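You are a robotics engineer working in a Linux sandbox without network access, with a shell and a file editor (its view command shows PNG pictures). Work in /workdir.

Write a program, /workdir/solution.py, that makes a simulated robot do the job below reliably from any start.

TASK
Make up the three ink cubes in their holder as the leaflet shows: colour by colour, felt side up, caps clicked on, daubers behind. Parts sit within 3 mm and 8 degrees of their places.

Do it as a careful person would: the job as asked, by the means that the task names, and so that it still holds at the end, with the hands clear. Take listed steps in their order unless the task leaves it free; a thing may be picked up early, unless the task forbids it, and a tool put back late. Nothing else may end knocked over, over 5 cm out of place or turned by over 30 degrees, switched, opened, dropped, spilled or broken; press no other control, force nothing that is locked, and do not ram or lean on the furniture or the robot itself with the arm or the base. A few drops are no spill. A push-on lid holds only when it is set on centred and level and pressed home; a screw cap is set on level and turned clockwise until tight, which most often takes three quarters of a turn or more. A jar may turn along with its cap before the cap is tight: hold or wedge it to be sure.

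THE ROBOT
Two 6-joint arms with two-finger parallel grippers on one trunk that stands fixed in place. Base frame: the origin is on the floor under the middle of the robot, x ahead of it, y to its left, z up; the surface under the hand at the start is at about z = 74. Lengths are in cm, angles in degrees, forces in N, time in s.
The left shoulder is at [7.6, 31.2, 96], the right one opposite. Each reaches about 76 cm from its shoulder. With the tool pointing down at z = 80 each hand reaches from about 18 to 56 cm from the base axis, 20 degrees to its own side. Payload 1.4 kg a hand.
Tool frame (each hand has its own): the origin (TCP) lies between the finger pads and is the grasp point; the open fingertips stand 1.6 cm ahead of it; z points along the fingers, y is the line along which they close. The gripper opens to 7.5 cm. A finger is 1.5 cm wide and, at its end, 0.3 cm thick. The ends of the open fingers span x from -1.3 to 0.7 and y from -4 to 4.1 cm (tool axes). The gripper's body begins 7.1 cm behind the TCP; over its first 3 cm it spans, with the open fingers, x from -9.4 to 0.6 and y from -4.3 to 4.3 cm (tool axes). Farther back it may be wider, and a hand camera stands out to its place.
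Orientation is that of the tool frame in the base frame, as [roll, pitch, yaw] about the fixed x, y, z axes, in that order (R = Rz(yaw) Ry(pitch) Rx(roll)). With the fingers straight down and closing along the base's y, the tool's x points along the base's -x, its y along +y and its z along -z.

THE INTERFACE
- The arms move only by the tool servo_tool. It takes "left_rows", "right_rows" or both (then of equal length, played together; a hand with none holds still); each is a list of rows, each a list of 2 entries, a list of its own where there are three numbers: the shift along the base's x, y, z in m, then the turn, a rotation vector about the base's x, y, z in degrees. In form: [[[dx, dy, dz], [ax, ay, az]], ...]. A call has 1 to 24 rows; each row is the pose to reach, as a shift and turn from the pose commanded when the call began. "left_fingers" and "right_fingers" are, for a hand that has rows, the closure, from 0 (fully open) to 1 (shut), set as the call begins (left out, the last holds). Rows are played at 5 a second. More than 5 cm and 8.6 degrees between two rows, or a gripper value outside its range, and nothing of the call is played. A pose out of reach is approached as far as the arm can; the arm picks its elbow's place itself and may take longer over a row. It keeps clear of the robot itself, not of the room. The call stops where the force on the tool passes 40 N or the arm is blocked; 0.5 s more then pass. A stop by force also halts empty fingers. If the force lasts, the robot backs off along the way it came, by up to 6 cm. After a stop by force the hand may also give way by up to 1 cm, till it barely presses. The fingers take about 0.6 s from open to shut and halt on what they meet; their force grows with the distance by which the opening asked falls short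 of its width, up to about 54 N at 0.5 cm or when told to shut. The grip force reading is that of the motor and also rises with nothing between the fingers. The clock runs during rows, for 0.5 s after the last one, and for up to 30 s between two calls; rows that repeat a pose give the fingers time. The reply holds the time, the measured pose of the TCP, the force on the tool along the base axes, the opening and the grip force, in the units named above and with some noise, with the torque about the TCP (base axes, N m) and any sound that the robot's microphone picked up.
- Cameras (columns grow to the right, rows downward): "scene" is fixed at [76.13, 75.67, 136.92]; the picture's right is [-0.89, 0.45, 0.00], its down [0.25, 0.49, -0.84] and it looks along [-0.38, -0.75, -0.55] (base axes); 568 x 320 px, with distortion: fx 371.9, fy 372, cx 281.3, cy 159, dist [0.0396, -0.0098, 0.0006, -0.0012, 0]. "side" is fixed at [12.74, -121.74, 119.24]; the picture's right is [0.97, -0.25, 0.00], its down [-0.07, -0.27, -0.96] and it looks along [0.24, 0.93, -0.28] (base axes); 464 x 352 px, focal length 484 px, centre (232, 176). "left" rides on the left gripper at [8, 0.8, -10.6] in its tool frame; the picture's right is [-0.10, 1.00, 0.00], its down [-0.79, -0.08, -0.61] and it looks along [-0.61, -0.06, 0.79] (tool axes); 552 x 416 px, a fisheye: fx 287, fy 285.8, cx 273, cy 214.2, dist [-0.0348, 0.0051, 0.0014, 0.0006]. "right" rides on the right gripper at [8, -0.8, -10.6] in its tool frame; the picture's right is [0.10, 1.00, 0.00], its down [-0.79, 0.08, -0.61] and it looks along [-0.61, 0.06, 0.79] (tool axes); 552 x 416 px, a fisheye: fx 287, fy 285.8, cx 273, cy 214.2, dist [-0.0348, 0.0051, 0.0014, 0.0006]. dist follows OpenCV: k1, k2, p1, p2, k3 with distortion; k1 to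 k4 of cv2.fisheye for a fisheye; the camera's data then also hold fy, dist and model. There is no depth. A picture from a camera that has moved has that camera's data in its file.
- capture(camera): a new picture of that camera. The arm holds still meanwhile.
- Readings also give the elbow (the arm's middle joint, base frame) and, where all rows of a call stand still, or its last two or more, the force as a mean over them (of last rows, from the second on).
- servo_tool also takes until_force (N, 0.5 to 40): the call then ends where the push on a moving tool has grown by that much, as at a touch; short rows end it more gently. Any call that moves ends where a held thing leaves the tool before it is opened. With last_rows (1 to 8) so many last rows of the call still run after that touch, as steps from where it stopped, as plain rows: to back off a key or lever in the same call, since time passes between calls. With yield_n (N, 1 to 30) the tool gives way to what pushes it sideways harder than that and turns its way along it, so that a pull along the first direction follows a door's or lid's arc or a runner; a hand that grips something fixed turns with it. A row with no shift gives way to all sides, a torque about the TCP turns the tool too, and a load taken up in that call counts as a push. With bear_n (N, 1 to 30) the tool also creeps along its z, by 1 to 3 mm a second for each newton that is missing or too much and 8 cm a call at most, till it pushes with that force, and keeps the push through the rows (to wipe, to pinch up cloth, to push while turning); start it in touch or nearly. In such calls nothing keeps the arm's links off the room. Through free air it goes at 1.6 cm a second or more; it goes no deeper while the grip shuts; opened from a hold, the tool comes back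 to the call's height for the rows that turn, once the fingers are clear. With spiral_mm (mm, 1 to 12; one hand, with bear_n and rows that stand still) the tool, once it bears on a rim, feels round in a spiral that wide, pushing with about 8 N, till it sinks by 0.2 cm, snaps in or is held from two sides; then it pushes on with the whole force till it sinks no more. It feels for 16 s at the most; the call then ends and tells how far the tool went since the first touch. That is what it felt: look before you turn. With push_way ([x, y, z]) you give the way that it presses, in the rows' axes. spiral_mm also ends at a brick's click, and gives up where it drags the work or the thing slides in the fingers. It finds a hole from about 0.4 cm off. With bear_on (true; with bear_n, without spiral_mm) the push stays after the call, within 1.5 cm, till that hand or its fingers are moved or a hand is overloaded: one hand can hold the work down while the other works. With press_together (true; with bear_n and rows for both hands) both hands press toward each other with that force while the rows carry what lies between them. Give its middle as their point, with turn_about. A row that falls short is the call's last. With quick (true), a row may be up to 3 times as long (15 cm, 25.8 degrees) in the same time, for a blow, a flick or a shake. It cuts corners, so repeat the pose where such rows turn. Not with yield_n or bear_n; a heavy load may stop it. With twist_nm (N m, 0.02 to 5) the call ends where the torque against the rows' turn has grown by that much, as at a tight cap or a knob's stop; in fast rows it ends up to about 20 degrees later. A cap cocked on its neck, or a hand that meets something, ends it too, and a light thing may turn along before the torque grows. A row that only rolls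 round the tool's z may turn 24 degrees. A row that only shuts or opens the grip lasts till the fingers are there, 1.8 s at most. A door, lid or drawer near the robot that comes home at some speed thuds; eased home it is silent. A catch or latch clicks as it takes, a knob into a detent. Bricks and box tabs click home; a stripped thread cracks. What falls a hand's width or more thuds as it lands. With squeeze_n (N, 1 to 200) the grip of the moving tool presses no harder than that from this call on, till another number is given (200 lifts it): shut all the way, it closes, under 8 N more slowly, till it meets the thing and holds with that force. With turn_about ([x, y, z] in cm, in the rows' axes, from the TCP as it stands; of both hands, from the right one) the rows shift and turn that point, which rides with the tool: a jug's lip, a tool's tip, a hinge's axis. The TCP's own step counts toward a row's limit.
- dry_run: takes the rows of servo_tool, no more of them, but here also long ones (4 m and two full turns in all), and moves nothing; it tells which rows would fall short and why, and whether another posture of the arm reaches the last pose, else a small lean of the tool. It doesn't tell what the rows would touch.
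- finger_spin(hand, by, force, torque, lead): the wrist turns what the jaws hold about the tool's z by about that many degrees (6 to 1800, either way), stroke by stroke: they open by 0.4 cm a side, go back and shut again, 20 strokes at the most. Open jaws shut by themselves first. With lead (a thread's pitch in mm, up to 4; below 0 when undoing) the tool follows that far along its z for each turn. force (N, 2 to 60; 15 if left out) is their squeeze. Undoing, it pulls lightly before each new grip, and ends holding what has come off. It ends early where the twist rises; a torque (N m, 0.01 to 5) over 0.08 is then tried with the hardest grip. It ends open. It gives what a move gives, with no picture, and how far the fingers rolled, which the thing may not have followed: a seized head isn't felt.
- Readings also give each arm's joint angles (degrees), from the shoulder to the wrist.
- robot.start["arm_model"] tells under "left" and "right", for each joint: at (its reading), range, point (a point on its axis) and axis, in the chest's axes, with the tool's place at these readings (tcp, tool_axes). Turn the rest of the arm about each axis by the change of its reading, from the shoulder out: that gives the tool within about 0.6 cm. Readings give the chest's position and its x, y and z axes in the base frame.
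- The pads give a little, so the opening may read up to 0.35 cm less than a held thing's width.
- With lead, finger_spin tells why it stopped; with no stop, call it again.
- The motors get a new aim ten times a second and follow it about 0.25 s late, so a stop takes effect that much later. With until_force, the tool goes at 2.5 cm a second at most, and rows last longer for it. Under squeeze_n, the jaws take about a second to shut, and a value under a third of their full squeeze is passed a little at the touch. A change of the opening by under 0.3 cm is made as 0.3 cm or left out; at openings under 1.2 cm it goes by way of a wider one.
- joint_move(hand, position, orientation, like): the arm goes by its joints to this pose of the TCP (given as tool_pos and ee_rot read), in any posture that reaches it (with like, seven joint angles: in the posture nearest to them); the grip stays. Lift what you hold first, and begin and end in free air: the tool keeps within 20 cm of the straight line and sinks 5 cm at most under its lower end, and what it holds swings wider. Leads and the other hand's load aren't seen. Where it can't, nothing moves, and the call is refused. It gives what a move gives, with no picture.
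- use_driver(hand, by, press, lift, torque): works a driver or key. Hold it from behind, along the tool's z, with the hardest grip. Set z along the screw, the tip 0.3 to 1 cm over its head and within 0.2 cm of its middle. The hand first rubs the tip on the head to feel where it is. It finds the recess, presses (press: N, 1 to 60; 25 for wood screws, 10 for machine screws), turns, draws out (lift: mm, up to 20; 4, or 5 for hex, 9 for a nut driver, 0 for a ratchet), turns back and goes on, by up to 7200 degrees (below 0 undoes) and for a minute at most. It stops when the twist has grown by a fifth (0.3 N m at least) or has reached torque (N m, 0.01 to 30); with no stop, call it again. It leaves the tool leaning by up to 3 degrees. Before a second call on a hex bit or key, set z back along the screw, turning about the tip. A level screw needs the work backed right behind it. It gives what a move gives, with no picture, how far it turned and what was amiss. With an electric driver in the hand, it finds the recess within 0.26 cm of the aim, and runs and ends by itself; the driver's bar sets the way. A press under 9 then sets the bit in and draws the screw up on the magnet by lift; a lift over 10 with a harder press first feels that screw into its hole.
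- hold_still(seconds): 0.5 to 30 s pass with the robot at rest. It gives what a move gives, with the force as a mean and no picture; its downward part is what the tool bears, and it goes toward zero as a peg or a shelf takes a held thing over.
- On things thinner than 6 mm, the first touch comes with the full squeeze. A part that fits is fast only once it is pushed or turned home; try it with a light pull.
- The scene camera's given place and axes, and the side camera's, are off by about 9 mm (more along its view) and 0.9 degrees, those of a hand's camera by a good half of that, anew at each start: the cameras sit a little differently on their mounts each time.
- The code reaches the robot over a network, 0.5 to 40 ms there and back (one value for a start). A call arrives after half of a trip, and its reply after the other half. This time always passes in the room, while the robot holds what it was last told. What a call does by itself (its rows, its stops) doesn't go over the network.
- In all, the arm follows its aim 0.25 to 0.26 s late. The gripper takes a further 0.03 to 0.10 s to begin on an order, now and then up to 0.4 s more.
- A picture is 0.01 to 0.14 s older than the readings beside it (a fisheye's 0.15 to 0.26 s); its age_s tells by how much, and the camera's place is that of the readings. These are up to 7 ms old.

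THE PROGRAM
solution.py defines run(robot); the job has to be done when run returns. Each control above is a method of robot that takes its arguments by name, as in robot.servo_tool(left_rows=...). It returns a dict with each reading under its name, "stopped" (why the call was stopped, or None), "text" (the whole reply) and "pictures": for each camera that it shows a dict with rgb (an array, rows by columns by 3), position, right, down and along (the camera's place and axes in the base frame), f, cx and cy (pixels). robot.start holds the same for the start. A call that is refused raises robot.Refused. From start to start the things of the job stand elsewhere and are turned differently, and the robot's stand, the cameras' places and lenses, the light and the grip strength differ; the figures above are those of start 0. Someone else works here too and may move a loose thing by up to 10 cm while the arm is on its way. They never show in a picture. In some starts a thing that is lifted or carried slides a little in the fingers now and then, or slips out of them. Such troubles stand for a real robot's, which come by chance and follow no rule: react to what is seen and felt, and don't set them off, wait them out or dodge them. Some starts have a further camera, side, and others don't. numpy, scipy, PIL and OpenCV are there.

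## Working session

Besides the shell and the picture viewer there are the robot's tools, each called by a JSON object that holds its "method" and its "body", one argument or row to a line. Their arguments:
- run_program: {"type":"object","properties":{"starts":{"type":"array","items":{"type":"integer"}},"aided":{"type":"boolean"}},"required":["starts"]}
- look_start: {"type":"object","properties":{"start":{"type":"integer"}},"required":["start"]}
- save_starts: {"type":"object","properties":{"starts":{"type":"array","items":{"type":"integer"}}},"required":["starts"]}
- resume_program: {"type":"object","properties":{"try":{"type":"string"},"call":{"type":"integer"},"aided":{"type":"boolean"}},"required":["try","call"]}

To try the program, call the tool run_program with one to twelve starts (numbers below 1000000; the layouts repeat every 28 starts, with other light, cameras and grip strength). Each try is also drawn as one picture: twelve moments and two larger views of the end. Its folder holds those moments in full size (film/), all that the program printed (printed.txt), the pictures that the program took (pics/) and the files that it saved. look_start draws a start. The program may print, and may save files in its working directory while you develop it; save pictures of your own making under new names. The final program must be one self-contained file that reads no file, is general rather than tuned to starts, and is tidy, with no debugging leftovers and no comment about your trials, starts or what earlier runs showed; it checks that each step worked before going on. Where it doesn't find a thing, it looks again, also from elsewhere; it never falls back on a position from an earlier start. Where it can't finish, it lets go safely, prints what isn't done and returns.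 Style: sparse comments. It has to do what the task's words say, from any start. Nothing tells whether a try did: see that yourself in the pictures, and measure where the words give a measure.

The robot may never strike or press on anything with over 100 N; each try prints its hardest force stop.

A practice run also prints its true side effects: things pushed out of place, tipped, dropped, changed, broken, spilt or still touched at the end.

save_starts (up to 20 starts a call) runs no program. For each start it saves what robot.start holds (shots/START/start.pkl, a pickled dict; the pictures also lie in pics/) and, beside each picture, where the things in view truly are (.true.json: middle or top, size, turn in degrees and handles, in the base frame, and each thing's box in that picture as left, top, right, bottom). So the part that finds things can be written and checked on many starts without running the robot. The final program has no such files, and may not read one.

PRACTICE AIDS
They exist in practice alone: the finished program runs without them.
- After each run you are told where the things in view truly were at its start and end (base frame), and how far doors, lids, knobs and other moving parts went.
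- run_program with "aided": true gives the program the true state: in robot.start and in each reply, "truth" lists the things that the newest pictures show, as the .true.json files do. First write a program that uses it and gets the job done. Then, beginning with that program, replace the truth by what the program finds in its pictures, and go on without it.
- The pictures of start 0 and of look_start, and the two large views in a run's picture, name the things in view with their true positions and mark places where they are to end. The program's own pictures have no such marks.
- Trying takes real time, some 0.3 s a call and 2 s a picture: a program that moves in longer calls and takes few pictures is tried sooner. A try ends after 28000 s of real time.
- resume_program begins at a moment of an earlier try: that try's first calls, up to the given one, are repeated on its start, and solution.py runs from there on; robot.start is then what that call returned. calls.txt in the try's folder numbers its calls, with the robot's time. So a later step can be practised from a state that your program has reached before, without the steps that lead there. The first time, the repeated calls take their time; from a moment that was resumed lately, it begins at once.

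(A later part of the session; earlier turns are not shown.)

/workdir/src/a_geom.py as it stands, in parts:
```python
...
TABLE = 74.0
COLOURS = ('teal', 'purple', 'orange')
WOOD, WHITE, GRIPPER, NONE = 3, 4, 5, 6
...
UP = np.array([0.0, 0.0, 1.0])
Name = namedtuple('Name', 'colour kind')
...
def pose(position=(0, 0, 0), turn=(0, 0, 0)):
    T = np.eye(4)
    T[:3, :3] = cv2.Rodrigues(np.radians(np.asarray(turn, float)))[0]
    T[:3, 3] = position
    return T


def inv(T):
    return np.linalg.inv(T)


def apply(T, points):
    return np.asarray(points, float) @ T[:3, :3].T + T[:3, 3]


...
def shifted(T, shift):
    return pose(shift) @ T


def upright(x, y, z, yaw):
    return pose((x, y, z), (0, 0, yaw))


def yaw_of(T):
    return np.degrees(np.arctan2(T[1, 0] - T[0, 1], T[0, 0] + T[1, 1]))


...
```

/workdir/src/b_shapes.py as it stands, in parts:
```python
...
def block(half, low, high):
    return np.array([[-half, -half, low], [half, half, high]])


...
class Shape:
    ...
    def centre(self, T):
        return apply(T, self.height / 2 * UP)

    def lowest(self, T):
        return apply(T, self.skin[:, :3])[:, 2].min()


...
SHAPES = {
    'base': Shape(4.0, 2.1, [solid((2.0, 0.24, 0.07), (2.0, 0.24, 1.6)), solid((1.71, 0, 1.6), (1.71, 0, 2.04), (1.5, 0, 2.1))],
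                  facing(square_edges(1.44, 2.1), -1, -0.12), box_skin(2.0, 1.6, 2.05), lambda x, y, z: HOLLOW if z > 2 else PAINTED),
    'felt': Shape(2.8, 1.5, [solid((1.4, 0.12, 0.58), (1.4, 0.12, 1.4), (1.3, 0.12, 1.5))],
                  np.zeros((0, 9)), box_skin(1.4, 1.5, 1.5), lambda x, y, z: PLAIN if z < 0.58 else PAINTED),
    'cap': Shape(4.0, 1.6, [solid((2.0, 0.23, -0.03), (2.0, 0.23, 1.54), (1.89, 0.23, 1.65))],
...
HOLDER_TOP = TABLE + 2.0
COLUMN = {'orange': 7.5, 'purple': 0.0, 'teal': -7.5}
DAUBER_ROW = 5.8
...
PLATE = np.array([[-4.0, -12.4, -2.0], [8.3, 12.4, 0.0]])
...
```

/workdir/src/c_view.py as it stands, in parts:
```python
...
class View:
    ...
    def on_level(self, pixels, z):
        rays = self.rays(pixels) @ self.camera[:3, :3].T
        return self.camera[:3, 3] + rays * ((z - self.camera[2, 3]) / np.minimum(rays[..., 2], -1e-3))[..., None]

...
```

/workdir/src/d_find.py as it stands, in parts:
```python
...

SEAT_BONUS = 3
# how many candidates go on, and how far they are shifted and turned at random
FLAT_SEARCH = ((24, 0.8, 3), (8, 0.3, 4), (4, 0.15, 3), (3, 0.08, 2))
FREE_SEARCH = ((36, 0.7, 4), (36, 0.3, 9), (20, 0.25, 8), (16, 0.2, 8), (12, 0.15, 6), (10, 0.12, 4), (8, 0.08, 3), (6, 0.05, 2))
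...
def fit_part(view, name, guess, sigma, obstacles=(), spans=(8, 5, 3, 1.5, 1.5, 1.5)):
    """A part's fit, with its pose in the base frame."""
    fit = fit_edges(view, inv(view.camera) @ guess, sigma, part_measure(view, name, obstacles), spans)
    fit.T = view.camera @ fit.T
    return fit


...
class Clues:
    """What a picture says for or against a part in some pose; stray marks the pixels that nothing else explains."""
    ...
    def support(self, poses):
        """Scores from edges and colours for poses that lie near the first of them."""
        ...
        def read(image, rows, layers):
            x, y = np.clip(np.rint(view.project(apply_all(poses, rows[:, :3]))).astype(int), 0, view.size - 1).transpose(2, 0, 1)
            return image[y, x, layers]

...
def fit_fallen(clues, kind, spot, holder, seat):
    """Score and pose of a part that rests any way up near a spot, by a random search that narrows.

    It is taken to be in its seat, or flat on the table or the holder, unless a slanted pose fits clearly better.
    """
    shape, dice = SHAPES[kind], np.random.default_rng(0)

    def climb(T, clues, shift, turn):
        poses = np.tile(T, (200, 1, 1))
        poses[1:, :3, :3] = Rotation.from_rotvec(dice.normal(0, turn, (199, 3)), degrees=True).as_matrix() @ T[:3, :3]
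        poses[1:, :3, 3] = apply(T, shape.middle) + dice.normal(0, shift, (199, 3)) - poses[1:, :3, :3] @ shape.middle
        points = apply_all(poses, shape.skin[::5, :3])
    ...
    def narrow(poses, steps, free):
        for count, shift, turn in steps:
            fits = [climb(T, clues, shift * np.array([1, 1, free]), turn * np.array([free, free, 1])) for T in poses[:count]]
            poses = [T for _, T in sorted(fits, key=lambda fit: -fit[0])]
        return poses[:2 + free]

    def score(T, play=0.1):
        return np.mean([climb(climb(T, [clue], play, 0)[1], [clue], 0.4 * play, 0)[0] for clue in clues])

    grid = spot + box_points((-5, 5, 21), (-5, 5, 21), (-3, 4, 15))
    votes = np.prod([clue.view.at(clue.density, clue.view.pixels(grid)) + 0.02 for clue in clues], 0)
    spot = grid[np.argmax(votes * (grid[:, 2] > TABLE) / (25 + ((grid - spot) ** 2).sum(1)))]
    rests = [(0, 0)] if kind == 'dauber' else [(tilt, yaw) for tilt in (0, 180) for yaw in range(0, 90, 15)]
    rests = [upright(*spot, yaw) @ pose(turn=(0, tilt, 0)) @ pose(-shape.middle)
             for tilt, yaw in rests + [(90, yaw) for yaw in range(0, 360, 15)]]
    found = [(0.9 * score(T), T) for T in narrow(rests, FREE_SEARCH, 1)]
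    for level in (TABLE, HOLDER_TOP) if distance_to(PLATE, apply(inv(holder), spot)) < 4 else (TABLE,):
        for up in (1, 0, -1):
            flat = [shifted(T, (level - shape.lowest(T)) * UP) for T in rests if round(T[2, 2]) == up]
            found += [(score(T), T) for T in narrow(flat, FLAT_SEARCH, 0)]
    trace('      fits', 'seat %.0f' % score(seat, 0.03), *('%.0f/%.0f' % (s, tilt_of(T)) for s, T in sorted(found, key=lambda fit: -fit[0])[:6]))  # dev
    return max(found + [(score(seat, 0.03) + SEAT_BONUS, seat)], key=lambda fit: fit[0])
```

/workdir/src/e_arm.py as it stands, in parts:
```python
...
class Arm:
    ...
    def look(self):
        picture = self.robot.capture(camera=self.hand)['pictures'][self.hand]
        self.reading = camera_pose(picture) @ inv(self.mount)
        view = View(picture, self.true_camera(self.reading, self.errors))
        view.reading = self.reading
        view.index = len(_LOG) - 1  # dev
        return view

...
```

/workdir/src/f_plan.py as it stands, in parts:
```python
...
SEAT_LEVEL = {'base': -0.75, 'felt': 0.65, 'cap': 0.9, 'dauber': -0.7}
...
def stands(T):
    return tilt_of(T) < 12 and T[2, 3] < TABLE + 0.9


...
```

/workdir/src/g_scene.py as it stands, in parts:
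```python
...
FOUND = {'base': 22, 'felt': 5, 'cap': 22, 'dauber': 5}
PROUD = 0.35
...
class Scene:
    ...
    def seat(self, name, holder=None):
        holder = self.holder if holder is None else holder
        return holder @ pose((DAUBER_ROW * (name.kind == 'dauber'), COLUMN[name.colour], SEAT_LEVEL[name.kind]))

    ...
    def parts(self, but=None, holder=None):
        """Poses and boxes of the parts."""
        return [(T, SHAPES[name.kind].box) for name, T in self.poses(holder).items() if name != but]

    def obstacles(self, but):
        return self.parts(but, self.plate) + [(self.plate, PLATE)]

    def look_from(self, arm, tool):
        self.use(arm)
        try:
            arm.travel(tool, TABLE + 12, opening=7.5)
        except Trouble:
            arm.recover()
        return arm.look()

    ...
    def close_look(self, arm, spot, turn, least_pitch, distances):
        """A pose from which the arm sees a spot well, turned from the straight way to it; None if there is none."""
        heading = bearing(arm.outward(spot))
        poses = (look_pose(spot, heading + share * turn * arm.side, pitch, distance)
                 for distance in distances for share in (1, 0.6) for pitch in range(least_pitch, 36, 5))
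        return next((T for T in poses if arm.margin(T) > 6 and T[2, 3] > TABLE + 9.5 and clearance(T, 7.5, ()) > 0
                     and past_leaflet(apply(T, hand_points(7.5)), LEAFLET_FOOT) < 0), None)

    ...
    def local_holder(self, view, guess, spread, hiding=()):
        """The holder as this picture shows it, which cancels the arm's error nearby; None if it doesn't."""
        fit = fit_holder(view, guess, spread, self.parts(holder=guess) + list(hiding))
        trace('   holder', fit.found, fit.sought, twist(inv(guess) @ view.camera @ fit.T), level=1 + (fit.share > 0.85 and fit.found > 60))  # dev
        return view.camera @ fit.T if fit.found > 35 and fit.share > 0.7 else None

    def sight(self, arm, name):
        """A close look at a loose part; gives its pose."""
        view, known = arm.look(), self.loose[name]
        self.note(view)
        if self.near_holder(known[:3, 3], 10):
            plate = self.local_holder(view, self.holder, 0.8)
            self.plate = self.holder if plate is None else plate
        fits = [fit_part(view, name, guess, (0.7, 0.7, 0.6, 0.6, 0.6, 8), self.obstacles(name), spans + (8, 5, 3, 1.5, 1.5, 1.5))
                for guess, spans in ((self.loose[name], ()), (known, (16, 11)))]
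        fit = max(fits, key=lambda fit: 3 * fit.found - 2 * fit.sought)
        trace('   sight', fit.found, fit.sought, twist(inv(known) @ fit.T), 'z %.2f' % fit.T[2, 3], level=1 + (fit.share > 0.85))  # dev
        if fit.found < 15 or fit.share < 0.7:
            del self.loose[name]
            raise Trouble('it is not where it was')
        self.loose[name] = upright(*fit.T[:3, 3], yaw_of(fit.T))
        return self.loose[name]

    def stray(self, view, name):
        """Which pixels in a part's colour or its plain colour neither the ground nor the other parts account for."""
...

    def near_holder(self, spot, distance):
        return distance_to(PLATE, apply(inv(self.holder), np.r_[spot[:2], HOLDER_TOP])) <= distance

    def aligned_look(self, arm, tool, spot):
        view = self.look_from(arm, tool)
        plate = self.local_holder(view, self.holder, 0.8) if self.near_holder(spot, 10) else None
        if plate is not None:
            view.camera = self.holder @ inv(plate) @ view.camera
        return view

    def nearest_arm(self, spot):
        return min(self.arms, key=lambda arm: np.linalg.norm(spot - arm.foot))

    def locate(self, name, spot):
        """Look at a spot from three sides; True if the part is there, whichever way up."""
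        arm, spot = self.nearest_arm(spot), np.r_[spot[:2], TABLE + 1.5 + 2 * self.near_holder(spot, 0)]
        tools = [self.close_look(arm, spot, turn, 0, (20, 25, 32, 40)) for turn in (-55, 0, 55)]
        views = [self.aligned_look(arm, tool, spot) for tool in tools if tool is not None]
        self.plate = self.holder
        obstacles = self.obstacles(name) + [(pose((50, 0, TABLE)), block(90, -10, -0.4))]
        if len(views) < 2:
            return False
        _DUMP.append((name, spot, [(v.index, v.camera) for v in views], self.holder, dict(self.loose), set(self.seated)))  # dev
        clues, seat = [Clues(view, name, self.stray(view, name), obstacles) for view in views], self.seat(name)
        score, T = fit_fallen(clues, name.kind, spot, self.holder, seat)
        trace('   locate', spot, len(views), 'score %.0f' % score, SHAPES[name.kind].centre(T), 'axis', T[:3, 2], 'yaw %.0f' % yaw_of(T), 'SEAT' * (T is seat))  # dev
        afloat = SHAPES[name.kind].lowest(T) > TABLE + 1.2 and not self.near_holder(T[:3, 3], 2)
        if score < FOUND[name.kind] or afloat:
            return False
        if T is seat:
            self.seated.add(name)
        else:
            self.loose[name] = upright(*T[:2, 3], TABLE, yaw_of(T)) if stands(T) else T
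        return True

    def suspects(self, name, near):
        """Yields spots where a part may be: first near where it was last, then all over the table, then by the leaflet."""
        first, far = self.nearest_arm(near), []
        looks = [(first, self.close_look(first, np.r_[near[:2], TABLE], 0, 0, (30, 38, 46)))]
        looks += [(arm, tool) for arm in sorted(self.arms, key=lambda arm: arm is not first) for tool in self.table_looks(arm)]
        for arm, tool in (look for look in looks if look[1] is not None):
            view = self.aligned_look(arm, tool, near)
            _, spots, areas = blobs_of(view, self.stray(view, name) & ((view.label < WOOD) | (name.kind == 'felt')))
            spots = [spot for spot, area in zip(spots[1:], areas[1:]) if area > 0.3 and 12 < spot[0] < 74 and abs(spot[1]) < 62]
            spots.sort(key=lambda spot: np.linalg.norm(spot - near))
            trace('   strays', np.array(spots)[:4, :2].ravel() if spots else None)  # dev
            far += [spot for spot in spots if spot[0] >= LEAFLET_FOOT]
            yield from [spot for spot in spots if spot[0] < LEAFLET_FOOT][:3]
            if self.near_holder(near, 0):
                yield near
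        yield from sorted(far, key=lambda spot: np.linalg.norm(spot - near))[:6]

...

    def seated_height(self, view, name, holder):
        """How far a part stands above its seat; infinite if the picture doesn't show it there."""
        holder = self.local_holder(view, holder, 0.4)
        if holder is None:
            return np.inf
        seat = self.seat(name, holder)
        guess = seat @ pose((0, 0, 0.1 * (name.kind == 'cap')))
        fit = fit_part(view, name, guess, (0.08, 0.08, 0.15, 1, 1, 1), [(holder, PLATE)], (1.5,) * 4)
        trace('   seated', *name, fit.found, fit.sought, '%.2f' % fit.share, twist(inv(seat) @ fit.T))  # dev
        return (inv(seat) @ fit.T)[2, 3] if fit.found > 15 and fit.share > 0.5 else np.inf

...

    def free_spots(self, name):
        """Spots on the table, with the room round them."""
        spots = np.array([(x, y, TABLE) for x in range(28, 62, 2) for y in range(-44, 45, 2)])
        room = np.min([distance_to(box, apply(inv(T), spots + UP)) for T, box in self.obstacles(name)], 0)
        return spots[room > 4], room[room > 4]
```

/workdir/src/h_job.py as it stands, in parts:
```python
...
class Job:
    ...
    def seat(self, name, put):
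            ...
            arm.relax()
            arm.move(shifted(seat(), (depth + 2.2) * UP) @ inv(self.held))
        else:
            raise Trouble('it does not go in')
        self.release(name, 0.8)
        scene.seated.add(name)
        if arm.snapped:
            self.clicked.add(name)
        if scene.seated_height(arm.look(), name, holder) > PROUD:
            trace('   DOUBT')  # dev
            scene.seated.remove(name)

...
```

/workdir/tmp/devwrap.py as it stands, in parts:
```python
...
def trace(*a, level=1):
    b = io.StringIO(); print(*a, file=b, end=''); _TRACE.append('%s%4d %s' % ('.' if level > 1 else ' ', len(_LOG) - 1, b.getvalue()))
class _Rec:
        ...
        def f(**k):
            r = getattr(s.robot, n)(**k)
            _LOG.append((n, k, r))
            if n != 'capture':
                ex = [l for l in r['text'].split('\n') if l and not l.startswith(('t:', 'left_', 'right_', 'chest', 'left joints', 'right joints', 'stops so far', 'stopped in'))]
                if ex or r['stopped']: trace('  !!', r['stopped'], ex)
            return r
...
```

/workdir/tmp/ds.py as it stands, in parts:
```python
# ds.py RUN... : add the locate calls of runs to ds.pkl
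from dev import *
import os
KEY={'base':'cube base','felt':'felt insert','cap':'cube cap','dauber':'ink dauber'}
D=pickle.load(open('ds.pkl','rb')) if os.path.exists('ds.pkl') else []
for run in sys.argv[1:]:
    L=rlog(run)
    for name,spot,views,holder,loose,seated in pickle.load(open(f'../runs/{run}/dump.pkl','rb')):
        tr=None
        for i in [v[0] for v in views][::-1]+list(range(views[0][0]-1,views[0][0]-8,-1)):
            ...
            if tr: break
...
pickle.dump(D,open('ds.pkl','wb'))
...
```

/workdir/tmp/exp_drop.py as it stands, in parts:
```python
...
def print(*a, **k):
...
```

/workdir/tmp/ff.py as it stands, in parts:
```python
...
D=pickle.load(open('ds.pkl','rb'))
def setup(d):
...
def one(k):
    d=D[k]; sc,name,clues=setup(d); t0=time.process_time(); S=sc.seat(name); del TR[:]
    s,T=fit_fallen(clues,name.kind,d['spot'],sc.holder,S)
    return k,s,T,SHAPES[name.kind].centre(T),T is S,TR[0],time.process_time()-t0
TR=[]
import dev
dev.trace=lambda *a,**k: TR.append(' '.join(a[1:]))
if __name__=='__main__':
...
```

```bash
cd /workdir && for r in 027_start4 027_start25; do echo == $r; grep -v '^\.' runs/$r/trace.txt | grep -vE 'force |heard: snap|holder |gap' | cut -c1-150 | uniq -f1 | tail -n 52 | grep -v strays; done
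```

```text
== 027_start4
   90   set down right [ 41.96 -39.99  76.62] heading -16 pitch 3
   99    lowered [ 42.10 -39.97  73.89] tilt 0.1
  111       fits seat -7 86/0 84/0 77/4 76/4 76/5 50/180
  111    locate [ 41.78 -39.97  75.50] 3 score 86 [ 42.01 -40.02  75.05] axis [0.00 0.00 1.00] yaw -15 
  111    TRUTH ([42.0, -39.7, 75.1], -16.0, 0) True
  111   pick right [ 41.93 -40.00  76.64] heading -15 pitch 5 open 5.8 cost 1.5
  120   seat right heading -0 margin 35 tip 0.97
  130    sunk [ 0.01 -0.01  0.04  0.20  0.36  0.06]
  134    seated teal base 24 41 0.59 [-0.02 -0.00  0.00 -0.07  0.00 -0.26]
  148       fits seat 58 63/0 63/0 59/1 49/0 48/0 42/45
  148    locate [47.08 -7.32 77.50] 3 score 63 [46.60 -7.60 77.05] axis [0.00 0.00 1.00] yaw 89 
  148    TRUTH ([46.8, -7.5, 76.4], 0.0, 0) True
  148   rescue right [46.55 -7.60 78.27] heading -1 pitch 3 open 6.8 [0.00 3.00 0.00]
  153   set down right [ 47.96 -41.99  76.62] heading -16 pitch 3
  161    lowered [ 48.07 -41.97  74.52] tilt 0.3
  173       fits seat 0 85/0 83/0 78/4 74/6 58/30 49/180
  173    locate [ 47.96 -41.91  75.50] 3 score 85 [ 48.35 -42.10  75.05] axis [0.00 0.00 1.00] yaw -16 
  173    TRUTH ([48.3, -41.7, 75.1], -15.0, 0) True
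  173   pick right [ 48.28 -42.08  76.64] heading -16 pitch 5 open 5.8 cost 1.6
  182   seat right heading -0 margin 35 tip 0.96
  193    sunk [0.00 0.00 0.04 0.16 0.07 0.06]
  197    seated teal base 26 42 0.62 [ 0.02 -0.02  0.04 -0.11  0.07 -0.22]
  211       fits seat 59 65/0 63/0 52/38 49/0 49/0 45/38
  211    locate [47.08 -7.32 77.50] 3 score 65 [46.57 -7.54 77.05] axis [0.00 0.00 1.00] yaw 90 
  211    TRUTH ([46.8, -7.6, 76.4], 0.0, 0) True
  211   rescue right [46.57 -7.59 78.27] heading 90 pitch 3 open 6.8 [0.00 3.00 0.00]
  216   set down right [ 45.96 -43.99  76.62] heading -19 pitch 3
  224    lowered [ 46.27 -43.80  74.51] tilt 0.2
  236       fits seat 0 84/0 84/0 76/3 76/3 75/3 49/180
  236    locate [ 45.98 -43.92  75.50] 3 score 84 [ 46.14 -44.11  75.05] axis [0.00 0.00 1.00] yaw -19 
  236    TRUTH ([46.2, -43.8, 75.1], -109.0, 0) True
  236   pick right [ 46.07 -44.09  76.64] heading -19 pitch 5 open 5.8 cost 1.6
  247   seat right heading -0 margin 35 tip 0.93
  257    sunk [-0.00 -0.01  0.04  0.09  0.37  0.26]
  261    seated teal base 30 43 0.70 [ 0.03 -0.01  0.06 -0.01  0.07 -0.11]
  275       fits seat 59 65/0 62/0 56/16 51/0 49/0 45/37
  275    locate [47.08 -7.32 77.50] 3 score 65 [46.64 -7.59 77.05] axis [0.00 0.00 1.00] yaw -1 
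  275    TRUTH ([46.8, -7.5, 76.4], -90.0, 0) True
  275   rescue right [46.41 -7.59 78.32] heading -1 pitch 15 open 6.8 [ 0.00 14.71  0.00]
  280   set down right [ 49.79 -43.93  76.67] heading -18 pitch 14
  288    lowered [ 50.05 -43.95  74.52] tilt 0.3
  300       fits seat -3 85/0 85/0 75/7 74/8 74/5 50/180
  300    locate [ 49.92 -43.97  75.50] 3 score 85 [ 50.17 -44.01  75.05] axis [0.00 0.00 1.00] yaw 72 
  300    TRUTH ([50.2, -43.7, 75.1], -107.0, 0) True
  300   FAILED teal base
== 027_start25
  175       fits seat -11 82/0 82/0 59/23 59/28 56/33 52/180
  175    locate [30.03 -7.92 75.50] 3 score 82 [30.28 -7.98 75.05] axis [0.00 0.00 1.00] yaw 34 
  175    TRUTH ([30.1, -7.8, 75.1], 123.0, 0) True
  176   pick left [30.19 -7.85 76.66] heading -56 pitch 10 open 5.8 cost 2.2
  187   seat left heading 0 margin 25 tip 0.92
  191    held 60 77 [ 0.00  0.00  0.01  0.06  0.07 -0.08] | slid 51 78 [  0.00   0.02   0.43  -0.17 -13.31  -0.02]  w 3.93
  202    sunk [-0.03  0.04  0.09 -0.53  0.36  0.35]
  206    seated purple base 38 57 0.67 [-0.01  0.02  0.01 -0.11 -0.16  0.12]
  222       fits seat 52 60/5 60/6 59/5 59/0 53/0 48/0
  222    locate [47.15 -0.16 77.50] 3 score 60 [46.67 -0.33 76.08] axis [-0.04 -0.08  1.00] yaw 91 
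  222    TRUTH ([46.8, 0.0, 76.4], -180.0, 0) True
  225   rescue left [46.54 -0.31 77.93] heading 1 pitch 9 open 6.8 [0.00 6.50 0.00]
  232   set down left [29.95 -9.92 76.64] heading -59 pitch 6
  241    lowered [29.72 -9.96 74.02] tilt 4.1
  255       fits seat -11 81/0 80/0 58/27 57/28 56/31 52/180
  255    locate [30.03 -9.98 75.50] 3 score 81 [ 30.24 -10.03  75.05] axis [0.00 0.00 1.00] yaw 31 
  255    TRUTH ([30.1, -9.9, 75.1], 120.0, 0) True
  256   pick left [30.16 -9.90 76.66] heading -59 pitch 10 open 5.8 cost 2.2
  269   seat left heading 0 margin 25 tip 0.98
  273    held 61 75 [ 0.01  0.00 -0.00  0.00  0.09 -0.04] | slid 62 74 [-0.06  0.01  0.05 -0.13  1.68 -0.36]  w 3.93
  279    sunk [-0.01  0.04  0.08 -0.26  0.58  0.42]
  283    seated purple base 40 57 0.70 [ 0.01  0.02  0.03 -0.21 -0.04  0.42]
  299       fits seat 52 61/6 60/3 59/6 58/0 53/0 49/0
  299    locate [47.16 -0.16 77.50] 3 score 61 [46.63 -0.33 76.15] axis [-0.03 -0.10  0.99] yaw 91 
  299    TRUTH ([46.8, 0.0, 76.4], -179.0, 0) True
  302   rescue left [46.64 -0.17 78.01] heading -89 pitch 9 open 6.8 [ 0.00 14.59  0.00]
  308   set down left [29.88 -7.81 76.67] heading -58 pitch 14
  317    lowered [29.91 -8.09 74.12] tilt 1.5
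  332       fits seat -13 82/0 82/0 59/28 57/23 57/30 52/180
  332    locate [29.73 -7.57 75.50] 3 score 82 [29.89 -7.60 75.05] axis [0.00 0.00 1.00] yaw 32 
  332    TRUTH ([29.8, -7.5, 75.1], -148.0, 0) True
  333   pick left [29.73 -7.34 76.67] heading -58 pitch 20 open 5.8 cost 2.5
  344   seat left heading 0 margin 43 tip 0.85
  348    held 32 85 [-0.04  0.00 -0.05  0.05  0.00 -0.06] | slid 61 82 [-0.03  0.01 -0.53  0.38  1.84  0.26] SLID w 3.89
  354    sunk [-0.04  0.02  0.12 -0.59  0.58  0.36]
  358    seated purple base 35 55 0.64 [-0.01  0.03  0.05  0.23 -0.15  0.30]
  374       fits seat 53 60/5 60/4 59/0 59/6 53/0 49/0
  374    locate [47.16 -0.16 77.50] 3 score 60 [46.68 -0.33 76.10] axis [-0.04 -0.07  1.00] yaw 91 
  374    TRUTH ([46.8, 0.0, 76.4], -90.0, 0) True
  374   rescue right [46.69 -0.55 77.98] heading 91 pitch 15 open 6.8 [ 0.00 10.62  0.00]
  379   set down right [33.87 -6.11 76.66] heading 41 pitch 11
  388    lowered [33.80 -5.99 73.91] tilt 1.6
  400       fits seat -17 80/0 80/0 71/2 70/4 69/3 51/180
  400    locate [34.31 -5.89 75.50] 3 score 80 [34.54 -5.68 75.05] axis [0.00 0.00 1.00] yaw 39 
  400    TRUTH ([34.3, -5.6, 75.1], -140.0, 0) True
  400   FAILED purple base
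```

```bash
cd /workdir/tmp && python ds.py 027_start4 027_start25 027_start11 027_start18 >/dev/null; cat > f2.py <<'E'
from ff import *
def near(d):
    t=d['truth']; kind=d['name'][1]
    if not t: return False
    S=SHAPES[kind].centre(d['holder']@pose((DAUBER_ROW*(kind=='dauber'),COLUMN[d['name'][0]],SEAT_LEVEL[kind])))
    return np.linalg.norm((S-d['spot'])[:2])<2.5 and (np.linalg.norm((S-t['centre'])[:2])<1.8 or kind=='felt')
def two(k):
    d=D[k]; sc,name,clues=setup(d); S=sc.seat(name); del TR[:]
    s,T=fit_fallen(clues,name.kind,d['spot'],sc.holder,S); t=d['truth']
    G=S@pose((0,0,0.1*(name.kind=='cap')))
    fs=[fit_part(c.view,name,G,(0.08,0.08,0.15,1,1,1),[(sc.holder,PLATE)],(1.5,)*4) for c in clues]
    inseat=t['tilt']<3 and abs(SHAPES[name.kind].centre(S)[2]-t['centre'][2])<.25 and np.linalg.norm((SHAPES[name.kind].centre(S)-t['centre'])[:2])<.7
    return name.kind,int(inseat),k,t['tilt'],t['centre'][2],'%.2f'%np.mean([f.share for f in fs]),' '.join('%d/%d'%(f.found,f.sought) for f in fs),'z %.2f'%np.mean([(inv(S)@f.T)[2,3] for f in fs]),TR[0][:24]
if __name__=='__main__':
    for r in sorted(mp.Pool(2).map(two,[k for k,d in enumerate(D) if near(d)])): print(*r)
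E
export OMP_NUM_THREADS=1 OPENBLAS_NUM_THREADS=1; python f2.py
```

```text
base 0 40 8 77.0 0.34 13/41 14/38 17/49 z -0.08 seat 38 62/0 61/0 60/9 5
base 0 42 0 77.1 0.40 21/36 7/17 5/26 z -0.03 seat 20 62/0 62/0 54/23 
base 0 93 12 76.7 0.39 4/26 23/48 18/34 z 0.03 seat 47 49/0 48/0 43/0 4
base 0 160 0 77.1 0.45 20/36 7/18 11/27 z 0.02 seat 16 64/0 64/0 61/5 5
base 0 172 8 76.9 0.46 27/61 26/50 21/50 z -0.08 seat 52 61/0 61/24 60/0 
base 0 175 0 77.1 0.23 22/58 9/44 5/50 z -0.04 seat 4 71/0 69/4 68/0 65
base 0 208 0 77.1 0.31 21/36 13/38 0/27 z -0.09 seat 12 64/0 63/0 59/5 5
base 1 153 0 76.4 0.61 25/39 29/51 30/49 z 0.03 seat 58 63/0 63/0 59/1 4
base 1 155 0 76.4 0.65 28/38 34/50 26/49 z 0.01 seat 59 65/0 63/0 52/38 
base 1 157 0 76.4 0.57 18/40 34/50 28/49 z 0.02 seat 59 65/0 62/0 56/16 
base 1 162 0 76.4 0.62 18/36 13/16 15/27 z 0.07 seat 52 60/5 60/6 59/5 5
base 1 164 0 76.4 0.69 21/36 16/19 17/27 z 0.08 seat 52 61/6 60/3 59/6 5
base 1 166 0 76.4 0.65 20/36 13/17 17/27 z 0.05 seat 53 60/5 60/4 59/0 5
base 1 171 0 76.4 0.64 34/44 30/55 30/49 z -0.01 seat 65 65/0 63/0 57/29 
base 1 174 0 76.4 0.65 36/52 31/51 33/50 z -0.01 seat 61 61/0 60/0 58/23 
base 1 205 0 76.4 0.57 22/37 27/47 26/48 z 0.05 seat 59 61/0 57/0 48/0 4
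base 1 207 0 76.4 0.69 19/25 14/26 28/36 z 0.02 seat 60 61/0 60/0 50/0 4
base 1 210 0 76.4 0.72 20/32 30/39 28/37 z -0.02 seat 56 55/0 53/0 49/0 4
cap 0 68 0 76.8 0.22 16/86 18/86 24/87 z 0.14 seat -3 61/0 60/0 59/3 5
cap 0 194 22 78.4 0.21 12/88 17/87 25/87 z -0.05 seat -22 45/23 44/20 43/
dauber 0 76 84 77.0 0.14 3/38 7/36 5/36 z -0.03 seat -24 12/85 11/85 11/
dauber 1 204 0 77.7 0.69 28/37 23/36 26/39 z 0.07 seat 16 13/2 13/34 12/32
felt 0 9 180 74.7 0.84 36/38 24/39 36/38 z 0.02 seat -12 -6/148 -6/0 -6/
felt 0 63 16 77.8 0.60 31/41 20/40 22/40 z 0.02 seat 3 -3/0 -5/0 -8/180 
felt 0 128 5 78.2 0.56 21/38 24/38 19/38 z -0.01 seat -11 14/7 14/5 13/8 
felt 0 130 90 75.4 0.82 35/38 33/38 26/39 z 0.00 seat -10 0/0 -3/104 -4/7
felt 0 131 90 75.4 0.87 37/39 35/38 28/38 z -0.07 seat -10 -3/102 -5/0 -5/
felt 1 97 0 77.4 0.53 19/38 20/39 22/39 z 0.04 seat 4 -2/0 -4/164 -6/0 
felt 1 186 0 77.4 0.72 34/41 22/41 33/41 z -0.08 seat 4 -3/0 -5/24 -8/180
felt 1 214 0 77.4 0.60 29/38 21/39 19/38 z 0.12 seat 3 -0/0 -6/180 -6/96
felt 1 219 0 77.4 0.67 30/38 22/38 24/38 z 0.03 seat 6 7/17 6/17 2/43 -0
```

```bash
cd /workdir && python - <<'E'
p='src/d_find.py'; s=open(p).read()
s=s.replace("SEAT_BONUS = 3\n","")
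s=s.replace("    It is taken to be in its seat, or flat on the table or the holder, unless a slanted pose fits clearly better.","    It is taken to lie flat on the table or the holder unless a slanted pose fits clearly better.")
s=s.replace('''    def score(T, play=0.1):
        return np.mean([climb(climb(T, [clue], play, 0)[1], [clue], 0.4 * play, 0)[0] for clue in clues])
''','''    def score(T):
        return np.mean([climb(climb(T, [clue], 0.1, 0)[1], [clue], 0.04, 0)[0] for clue in clues])
''')
s=s.replace('''    found = [(0.9 * score(T), T) for T in narrow(rests, FREE_SEARCH, 1)]
''','''    slanted = narrow(rests, FREE_SEARCH, 1)
    if np.linalg.norm(shape.centre(seat) - spot) < 4:
        slanted += narrow([shifted(seat, 0.4 * UP)] * 16, FREE_SEARCH[2:], 1)
    found = [(0.9 * score(T), T) for T in slanted]
''')
s=s.replace(""" 'seat %.0f' % score(seat, 0.03),""","")
s=s.replace("max(found + [(score(seat, 0.03) + SEAT_BONUS, seat)], key","max(found, key")
open(p,'w').write(s)

p='src/g_scene.py'; s=open(p).read()
a=s.index("    def aligned_look"); b=s.index("    def nearest_arm")
s=s[:a]+'''    def aligned(self, view, guess=None):
        """The view with its camera moved so that the holder, if it shows, is in its known place."""
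        plate = self.local_holder(view, self.holder if guess is None else guess, 0.8 if guess is None else 0.4)
        if plate is not None:
            view.camera = self.holder @ inv(plate) @ view.camera
        return view

    def look_at(self, arm, tool, spot):
        view = self.look_from(arm, tool)
        return self.aligned(view) if self.near_holder(spot, 10) else view

'''+s[b:]
s=s.replace("self.aligned_look(","self.look_at(")
a=s.index("        self.plate = self.holder\n        obstacles = self.obstacles(name) + "); b=s.index("    def suspects")
s=s[:a]+'''        if len(views) < 2:
            return False
        _DUMP.append((name, spot, [(v.index, v.camera) for v in views], self.holder, dict(self.loose), set(self.seated)))  # dev
        self.plate, seat = self.holder, self.seat(name)
        if np.linalg.norm((spot - seat[:3, 3])[:2]) < 4 and self.seated_height(name, views) < PROUD:
            self.seated.add(name)
            return True
        score, T = fit_fallen([self.clues(view, name) for view in views], name.kind, spot, self.holder, seat)
        trace('   locate', spot, len(views), 'score %.0f' % score, SHAPES[name.kind].centre(T), 'axis', T[:3, 2], 'yaw %.0f' % yaw_of(T))  # dev
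        afloat = SHAPES[name.kind].lowest(T) > TABLE + 1.2 and not self.near_holder(T[:3, 3], 2)
        if score > FOUND[name.kind] and not afloat:
            self.loose[name] = upright(*T[:2, 3], TABLE, yaw_of(T)) if stands(T) else T
        return name in self.loose

'''+s[b:]
s=s.replace('''    def near_holder(''','''    def clues(self, view, name):
        table = (pose((50, 0, TABLE)), block(90, -10, -0.4))
        return Clues(view, name, self.stray(view, name), self.parts(name) + [(self.holder, PLATE), table])

    def near_holder(''')
a=s.index("    def seated_height"); b=s.index("    def free_spots")
s=s[:a]+'''    def seated_height(self, name, views):
        """How far a part stands above its seat in aligned views; infinite if they don't show it there."""
        seat = self.seat(name)
        if name.kind == 'felt':
            # its edges are much like those of the empty base, but the hollow is gone and none of its white shows
            spots = [view.on_level(np.argwhere(view.label == WHITE)[:, ::-1], HOLDER_TOP + 1.5) for view in views]
            white = max((abs(apply(inv(seat), points)[:, :2]).max(1) < 2).sum() for points in spots)
            filled = np.mean([self.clues(view, name).support(seat[None]) for view in views])
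            trace('   seated', *name, 'white', white, 'filled %.0f' % filled)  # dev
            return 0 if white < 20 and filled > -5 else np.inf
        guess = shifted(seat, 0.1 * (name.kind == 'cap') * UP)
        fits = [fit_part(view, name, guess, (0.08, 0.08, 0.15, 1, 1, 1), [(self.holder, PLATE)], (1.5,) * 4) for view in views]
        found, sought, height = np.mean([(fit.found, fit.sought, fit.T[2, 3] - seat[2, 3]) for fit in fits], 0)
        trace('   seated', *name, '%.0f %.0f %.2f z %.2f' % (found, sought, found / max(sought, 1), height))  # dev
        return height if found > max(12, 0.52 * sought) else np.inf

    def inspect(self):
        """Look the holder over, and forget each cap and dauber that isn't seen in its seat."""
        for colour in COLOURS:
            spot = apply(self.holder, (DAUBER_ROW / 2, COLUMN[colour], 1))
            arm = self.nearest_arm(spot)
            tool = self.close_look(arm, spot, 0, 0, (18, 22, 26, 32, 40))
            views = [] if tool is None else [self.look_at(arm, tool, spot)]
            self.seated -= {name for name in (Name(colour, 'cap'), Name(colour, 'dauber'))
                            if not views or self.seated_height(name, views) > PROUD}

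'''+s[b:]
open(p,'w').write(s)
p='src/h_job.py'; s=open(p).read()
s=s.replace("scene.seated_height(arm.look(), name, holder)","scene.seated_height(name, [scene.aligned(arm.look(), holder)])")
open(p,'w').write(s)
s=open('tmp/ff.py').read()
s=s.replace("    s,T=fit_fallen(clues,name.kind,d['spot'],sc.holder,S)\n","    s,T=fit_fallen(clues,name.kind,d['spot'],sc.holder,S)\n    if np.linalg.norm((d['spot']-S[:3,3])[:2])<4 and sc.seated_height(name,[c.view for c in clues])<PROUD: s,T=99,S\n").replace("T is S,TR[0],","T is S,' '.join(TR[::-1]),").replace("' '.join(a[1:])","' '.join(map(str,a[1:]))").replace("fs[:40]","fs[:60]")
open('tmp/ff.py','w').write(s)
E
cd tmp; export OMP_NUM_THREADS=1 OPENBLAS_NUM_THREADS=1; timeout 570 python ff.py "k>150 or np.linalg.norm(d['spot'][:2]-d['holder'][:2,3])<15" 2>&1 | tail -42 | cut -c1-150
```

```text
Traceback (most recent call last):
  File "/workdir/tmp/ff.py", line 20, in <module>
    ks=[k for k,d in enumerate(D) if d['truth'] and (len(sys.argv)<2 or eval(sys.argv[1],dict(d=d,k=k,kind=d['name'][1],t=d['truth'])))]
                                                                        ~~~~^^^^^^^^^^^^^^^^^^^^^^^^^^^^^^^^^^^^^^^^^^^^^^^^^^^^^^^^^^
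  File "<string>", line 1, in <module>
NameError: name 'np' is not defined
```

```bash
cd /workdir; ls; wc -l src/*; cat build.sh; cat tmp/ff.py; cat tmp/exp_drop.py; cat tmp/devwrap.py
```

```text
build.sh
pics
runs
shots
solution.py
src
start0
tmp
   86 src/a_geom.py
  133 src/b_shapes.py
  224 src/c_view.py
  222 src/d_find.py
  309 src/e_arm.py
  123 src/f_plan.py
  266 src/g_scene.py
  414 src/h_job.py
 1777 total
#!/bin/bash
cd /workdir
if [ "$1" = final ]; then cat src/[a-z]_*.py | grep -v '# dev$' > solution.py; else cat src/[a-z]_*.py $1 tmp/devwrap.py > solution.py; fi
python -c "import ast;ast.parse(open('/workdir/solution.py').read())" && wc -l solution.py
# ff.py "k=v;..." [filter expr] : evaluate fit_fallen on ds.pkl
from dev import *
import multiprocessing as mp, time
cv2.setNumThreads(1)
D=pickle.load(open('ds.pkl','rb'))
def setup(d):
    sc=Scene([]); sc.holder=sc.plate=d['holder']; sc.loose={Name(*k):v for k,v in d['loose'].items()}; sc.seated={Name(*k) for k in d['seated']}
    name=Name(*d['name']); views=[View(p,c) for p,c in d['pics']]
    obstacles = sc.obstacles(name) + [(pose((50, 0, TABLE)), block(90, -10, -0.4))]
    return sc,name,[Clues(v,name,sc.stray(v,name),obstacles) for v in views]
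def one(k):
    d=D[k]; sc,name,clues=setup(d); t0=time.process_time(); S=sc.seat(name); del TR[:]
    s,T=fit_fallen(clues,name.kind,d['spot'],sc.holder,S)
    if np.linalg.norm((d['spot']-S[:3,3])[:2])<4 and sc.seated_height(name,[c.view for c in clues])<PROUD: s,T=99,S
    return k,s,T,SHAPES[name.kind].centre(T),T is S,' '.join(TR[::-1]),time.process_time()-t0
TR=[]
import dev
dev.trace=lambda *a,**k: TR.append(' '.join(map(str,a[1:])))
if __name__=='__main__':
    ks=[k for k,d in enumerate(D) if d['truth'] and (len(sys.argv)<2 or eval(sys.argv[1],dict(d=d,k=k,kind=d['name'][1],t=d['truth'])))]
    R=mp.Pool(2).map(one,ks); pickle.dump(R,open('ff.pkl','wb')); bad=0; good={k:[] for k in KINDS}
    for k,s,T,c,seat,fs,dt in R:
        d=D[k]; t=d['truth']; e=c-t['centre']; miss=np.linalg.norm((np.array(t['centre'])-d['spot'])[:2])>5; kind=d['name'][1]
        S=SHAPES[kind].centre(d['holder']@pose((DAUBER_ROW*(kind=='dauber'),COLUMN[d['name'][0]],SEAT_LEVEL[kind]))); inseat=t['tilt']<3 and abs(S[2]-t['centre'][2])<.25 and np.linalg.norm(S-t['centre'])<.8
        dy=wrap(yaw_of(T)-t['yaw'],90) if t['tilt']<45 and kind!='dauber' else 0
        ok=np.linalg.norm(e[:2])<0.7 and abs(e[2])<0.65 and abs(tilt_of(T)-t['tilt'])<13 and abs(dy)<8 and seat==inseat and s>FOUND[kind]
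        if ok and not seat: good[kind].append(round(s))
        if not ok or seat:
            bad+=not ok and not (miss and s<FOUND[kind])
            print(k,kind,'MISS'*int(miss),'BAD'*int(not ok),'inseat'*int(inseat),'tilt',t['tilt'],'z',t['centre'][2],'err',np.round(e,1),'dy %.0f'%dy,fs[:60])
    print('bad',bad,'of',len(R),'time %.1f'%np.mean([r[-1] for r in R]),{k:sorted(v)[:6] for k,v in good.items()})


# experiment: let parts go in the air, to practise the recovery
_dice = np.random.default_rng()
_seat, _install = Job.seat, Job.install
def _truth(job, name):
    key = {'base': 'cube base', 'felt': 'felt insert', 'cap': 'cube cap', 'dauber': 'ink dauber'}[name.kind]
    for _, _, r in _LOG[::-1][:12]:
        for t in r.get('truth', []):
            if t['name'] == name.colour + ' ' + key: return t['centre'], t['yaw'], t['tilt']
_locate = Scene.locate
def locate(self, name, spot):
    ok = _locate(self, name, spot); trace('   TRUTH', _truth(None, name), ok); return ok
Scene.locate = locate
def seat(self, name, put):
    if name in self.todo:
        self.todo.remove(name); arm = self.arm; mode = _dice.choice(MODES)
        goal = facing_way(name.kind, self.scene.seat(name), heading_of(put.tool))
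        if mode == 'seat':
            tool = shifted(goal, np.r_[_dice.normal(0, 0.3, 2), _dice.uniform(2.2, 5.5)]) @ inv(self.held)
        elif mode == 'holder':
            tool = shifted(goal, np.r_[_dice.uniform(-3, 3), _dice.uniform(-5, 5), 5.5]) @ inv(self.held)
        else:
            tool = shifted(self.staging_grip(name, 0, 10), 6 * UP)
            if mode == 'flip':
                pitch = pitch_of(inv(self.held))
                tool = hand_pose(tool[:3, 3] + 6 * UP, heading_of(tool), pitch + 70 if pitch < 15 else pitch - 70)
                tool = max((hand_pose(tool[:3, 3], heading_of(tool) + a, pitch_of(tool)) for a in (0, 80, -80)), key=arm.margin)
        self.carry(name, tool)
        trace('  DROP', mode, (arm.tool @ self.held)[:3, 3])
        arm.grip(arm.width + 0.6)
        self.lose(name)
        return
    _seat(self, name, put)
    if _dice.random() < DOUBT: self.scene.seated.discard(name)
Job.seat = seat
Job.todo = None
def install(self, name):
    if self.todo is None: self.todo = list(ORDER)
    if not _install(self, name): trace('  FAILED', *name); print('FAILED', *name); return False
    return True
import builtins
def print(*a, **k):
    if 'file' in k or 'FAILED' in a or 'calls' in a or 'Traceback' in str(a[0]): builtins.print(*a, **k)
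Job.install = install
MODES = ['seat', 'seat', 'holder', 'holder', 'holder', 'table']
DOUBT = 0.7


import pickle, time, traceback, io
np.set_printoptions(precision=2, suppress=True, linewidth=200, floatmode='fixed')
_run = run
_TRACE = []; _LOG = []; _DUMP = []
def trace(*a, level=1):
    b = io.StringIO(); print(*a, file=b, end=''); _TRACE.append('%s%4d %s' % ('.' if level > 1 else ' ', len(_LOG) - 1, b.getvalue()))
class _Rec:
    def __init__(s, robot):
        s.robot = robot; s.start = robot.start; s.Refused = robot.Refused; _LOG.append(('start', {}, robot.start))
    def __getattr__(s, n):
        def f(**k):
            r = getattr(s.robot, n)(**k)
            _LOG.append((n, k, r))
            if n != 'capture':
                ex = [l for l in r['text'].split('\n') if l and not l.startswith(('t:', 'left_', 'right_', 'chest', 'left joints', 'right joints', 'stops so far', 'stopped in'))]
                if ex or r['stopped']: trace('  !!', r['stopped'], ex)
            return r
        return f
def run(robot):
    del _TRACE[:], _LOG[:], _DUMP[:]
    rec = _Rec(robot); t0 = time.process_time()
    try: _run(rec)
    except Exception: print(traceback.format_exc()); trace(traceback.format_exc())
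    print('calls', len(_LOG), 'pics', sum(l[0] == 'capture' for l in _LOG), 'cpu %.0f' % (time.process_time() - t0))
    if 'fake' not in robot.start:
        pickle.dump(_LOG, open('log.pkl', 'wb')); pickle.dump([(tuple(d[0]), *d[1:4], {tuple(k): v for k, v in d[4].items()}, {tuple(k) for k in d[5]}) for d in _DUMP], open('dump.pkl', 'wb')); open('trace.txt', 'w').write('\n'.join(_TRACE) + '\n')
```

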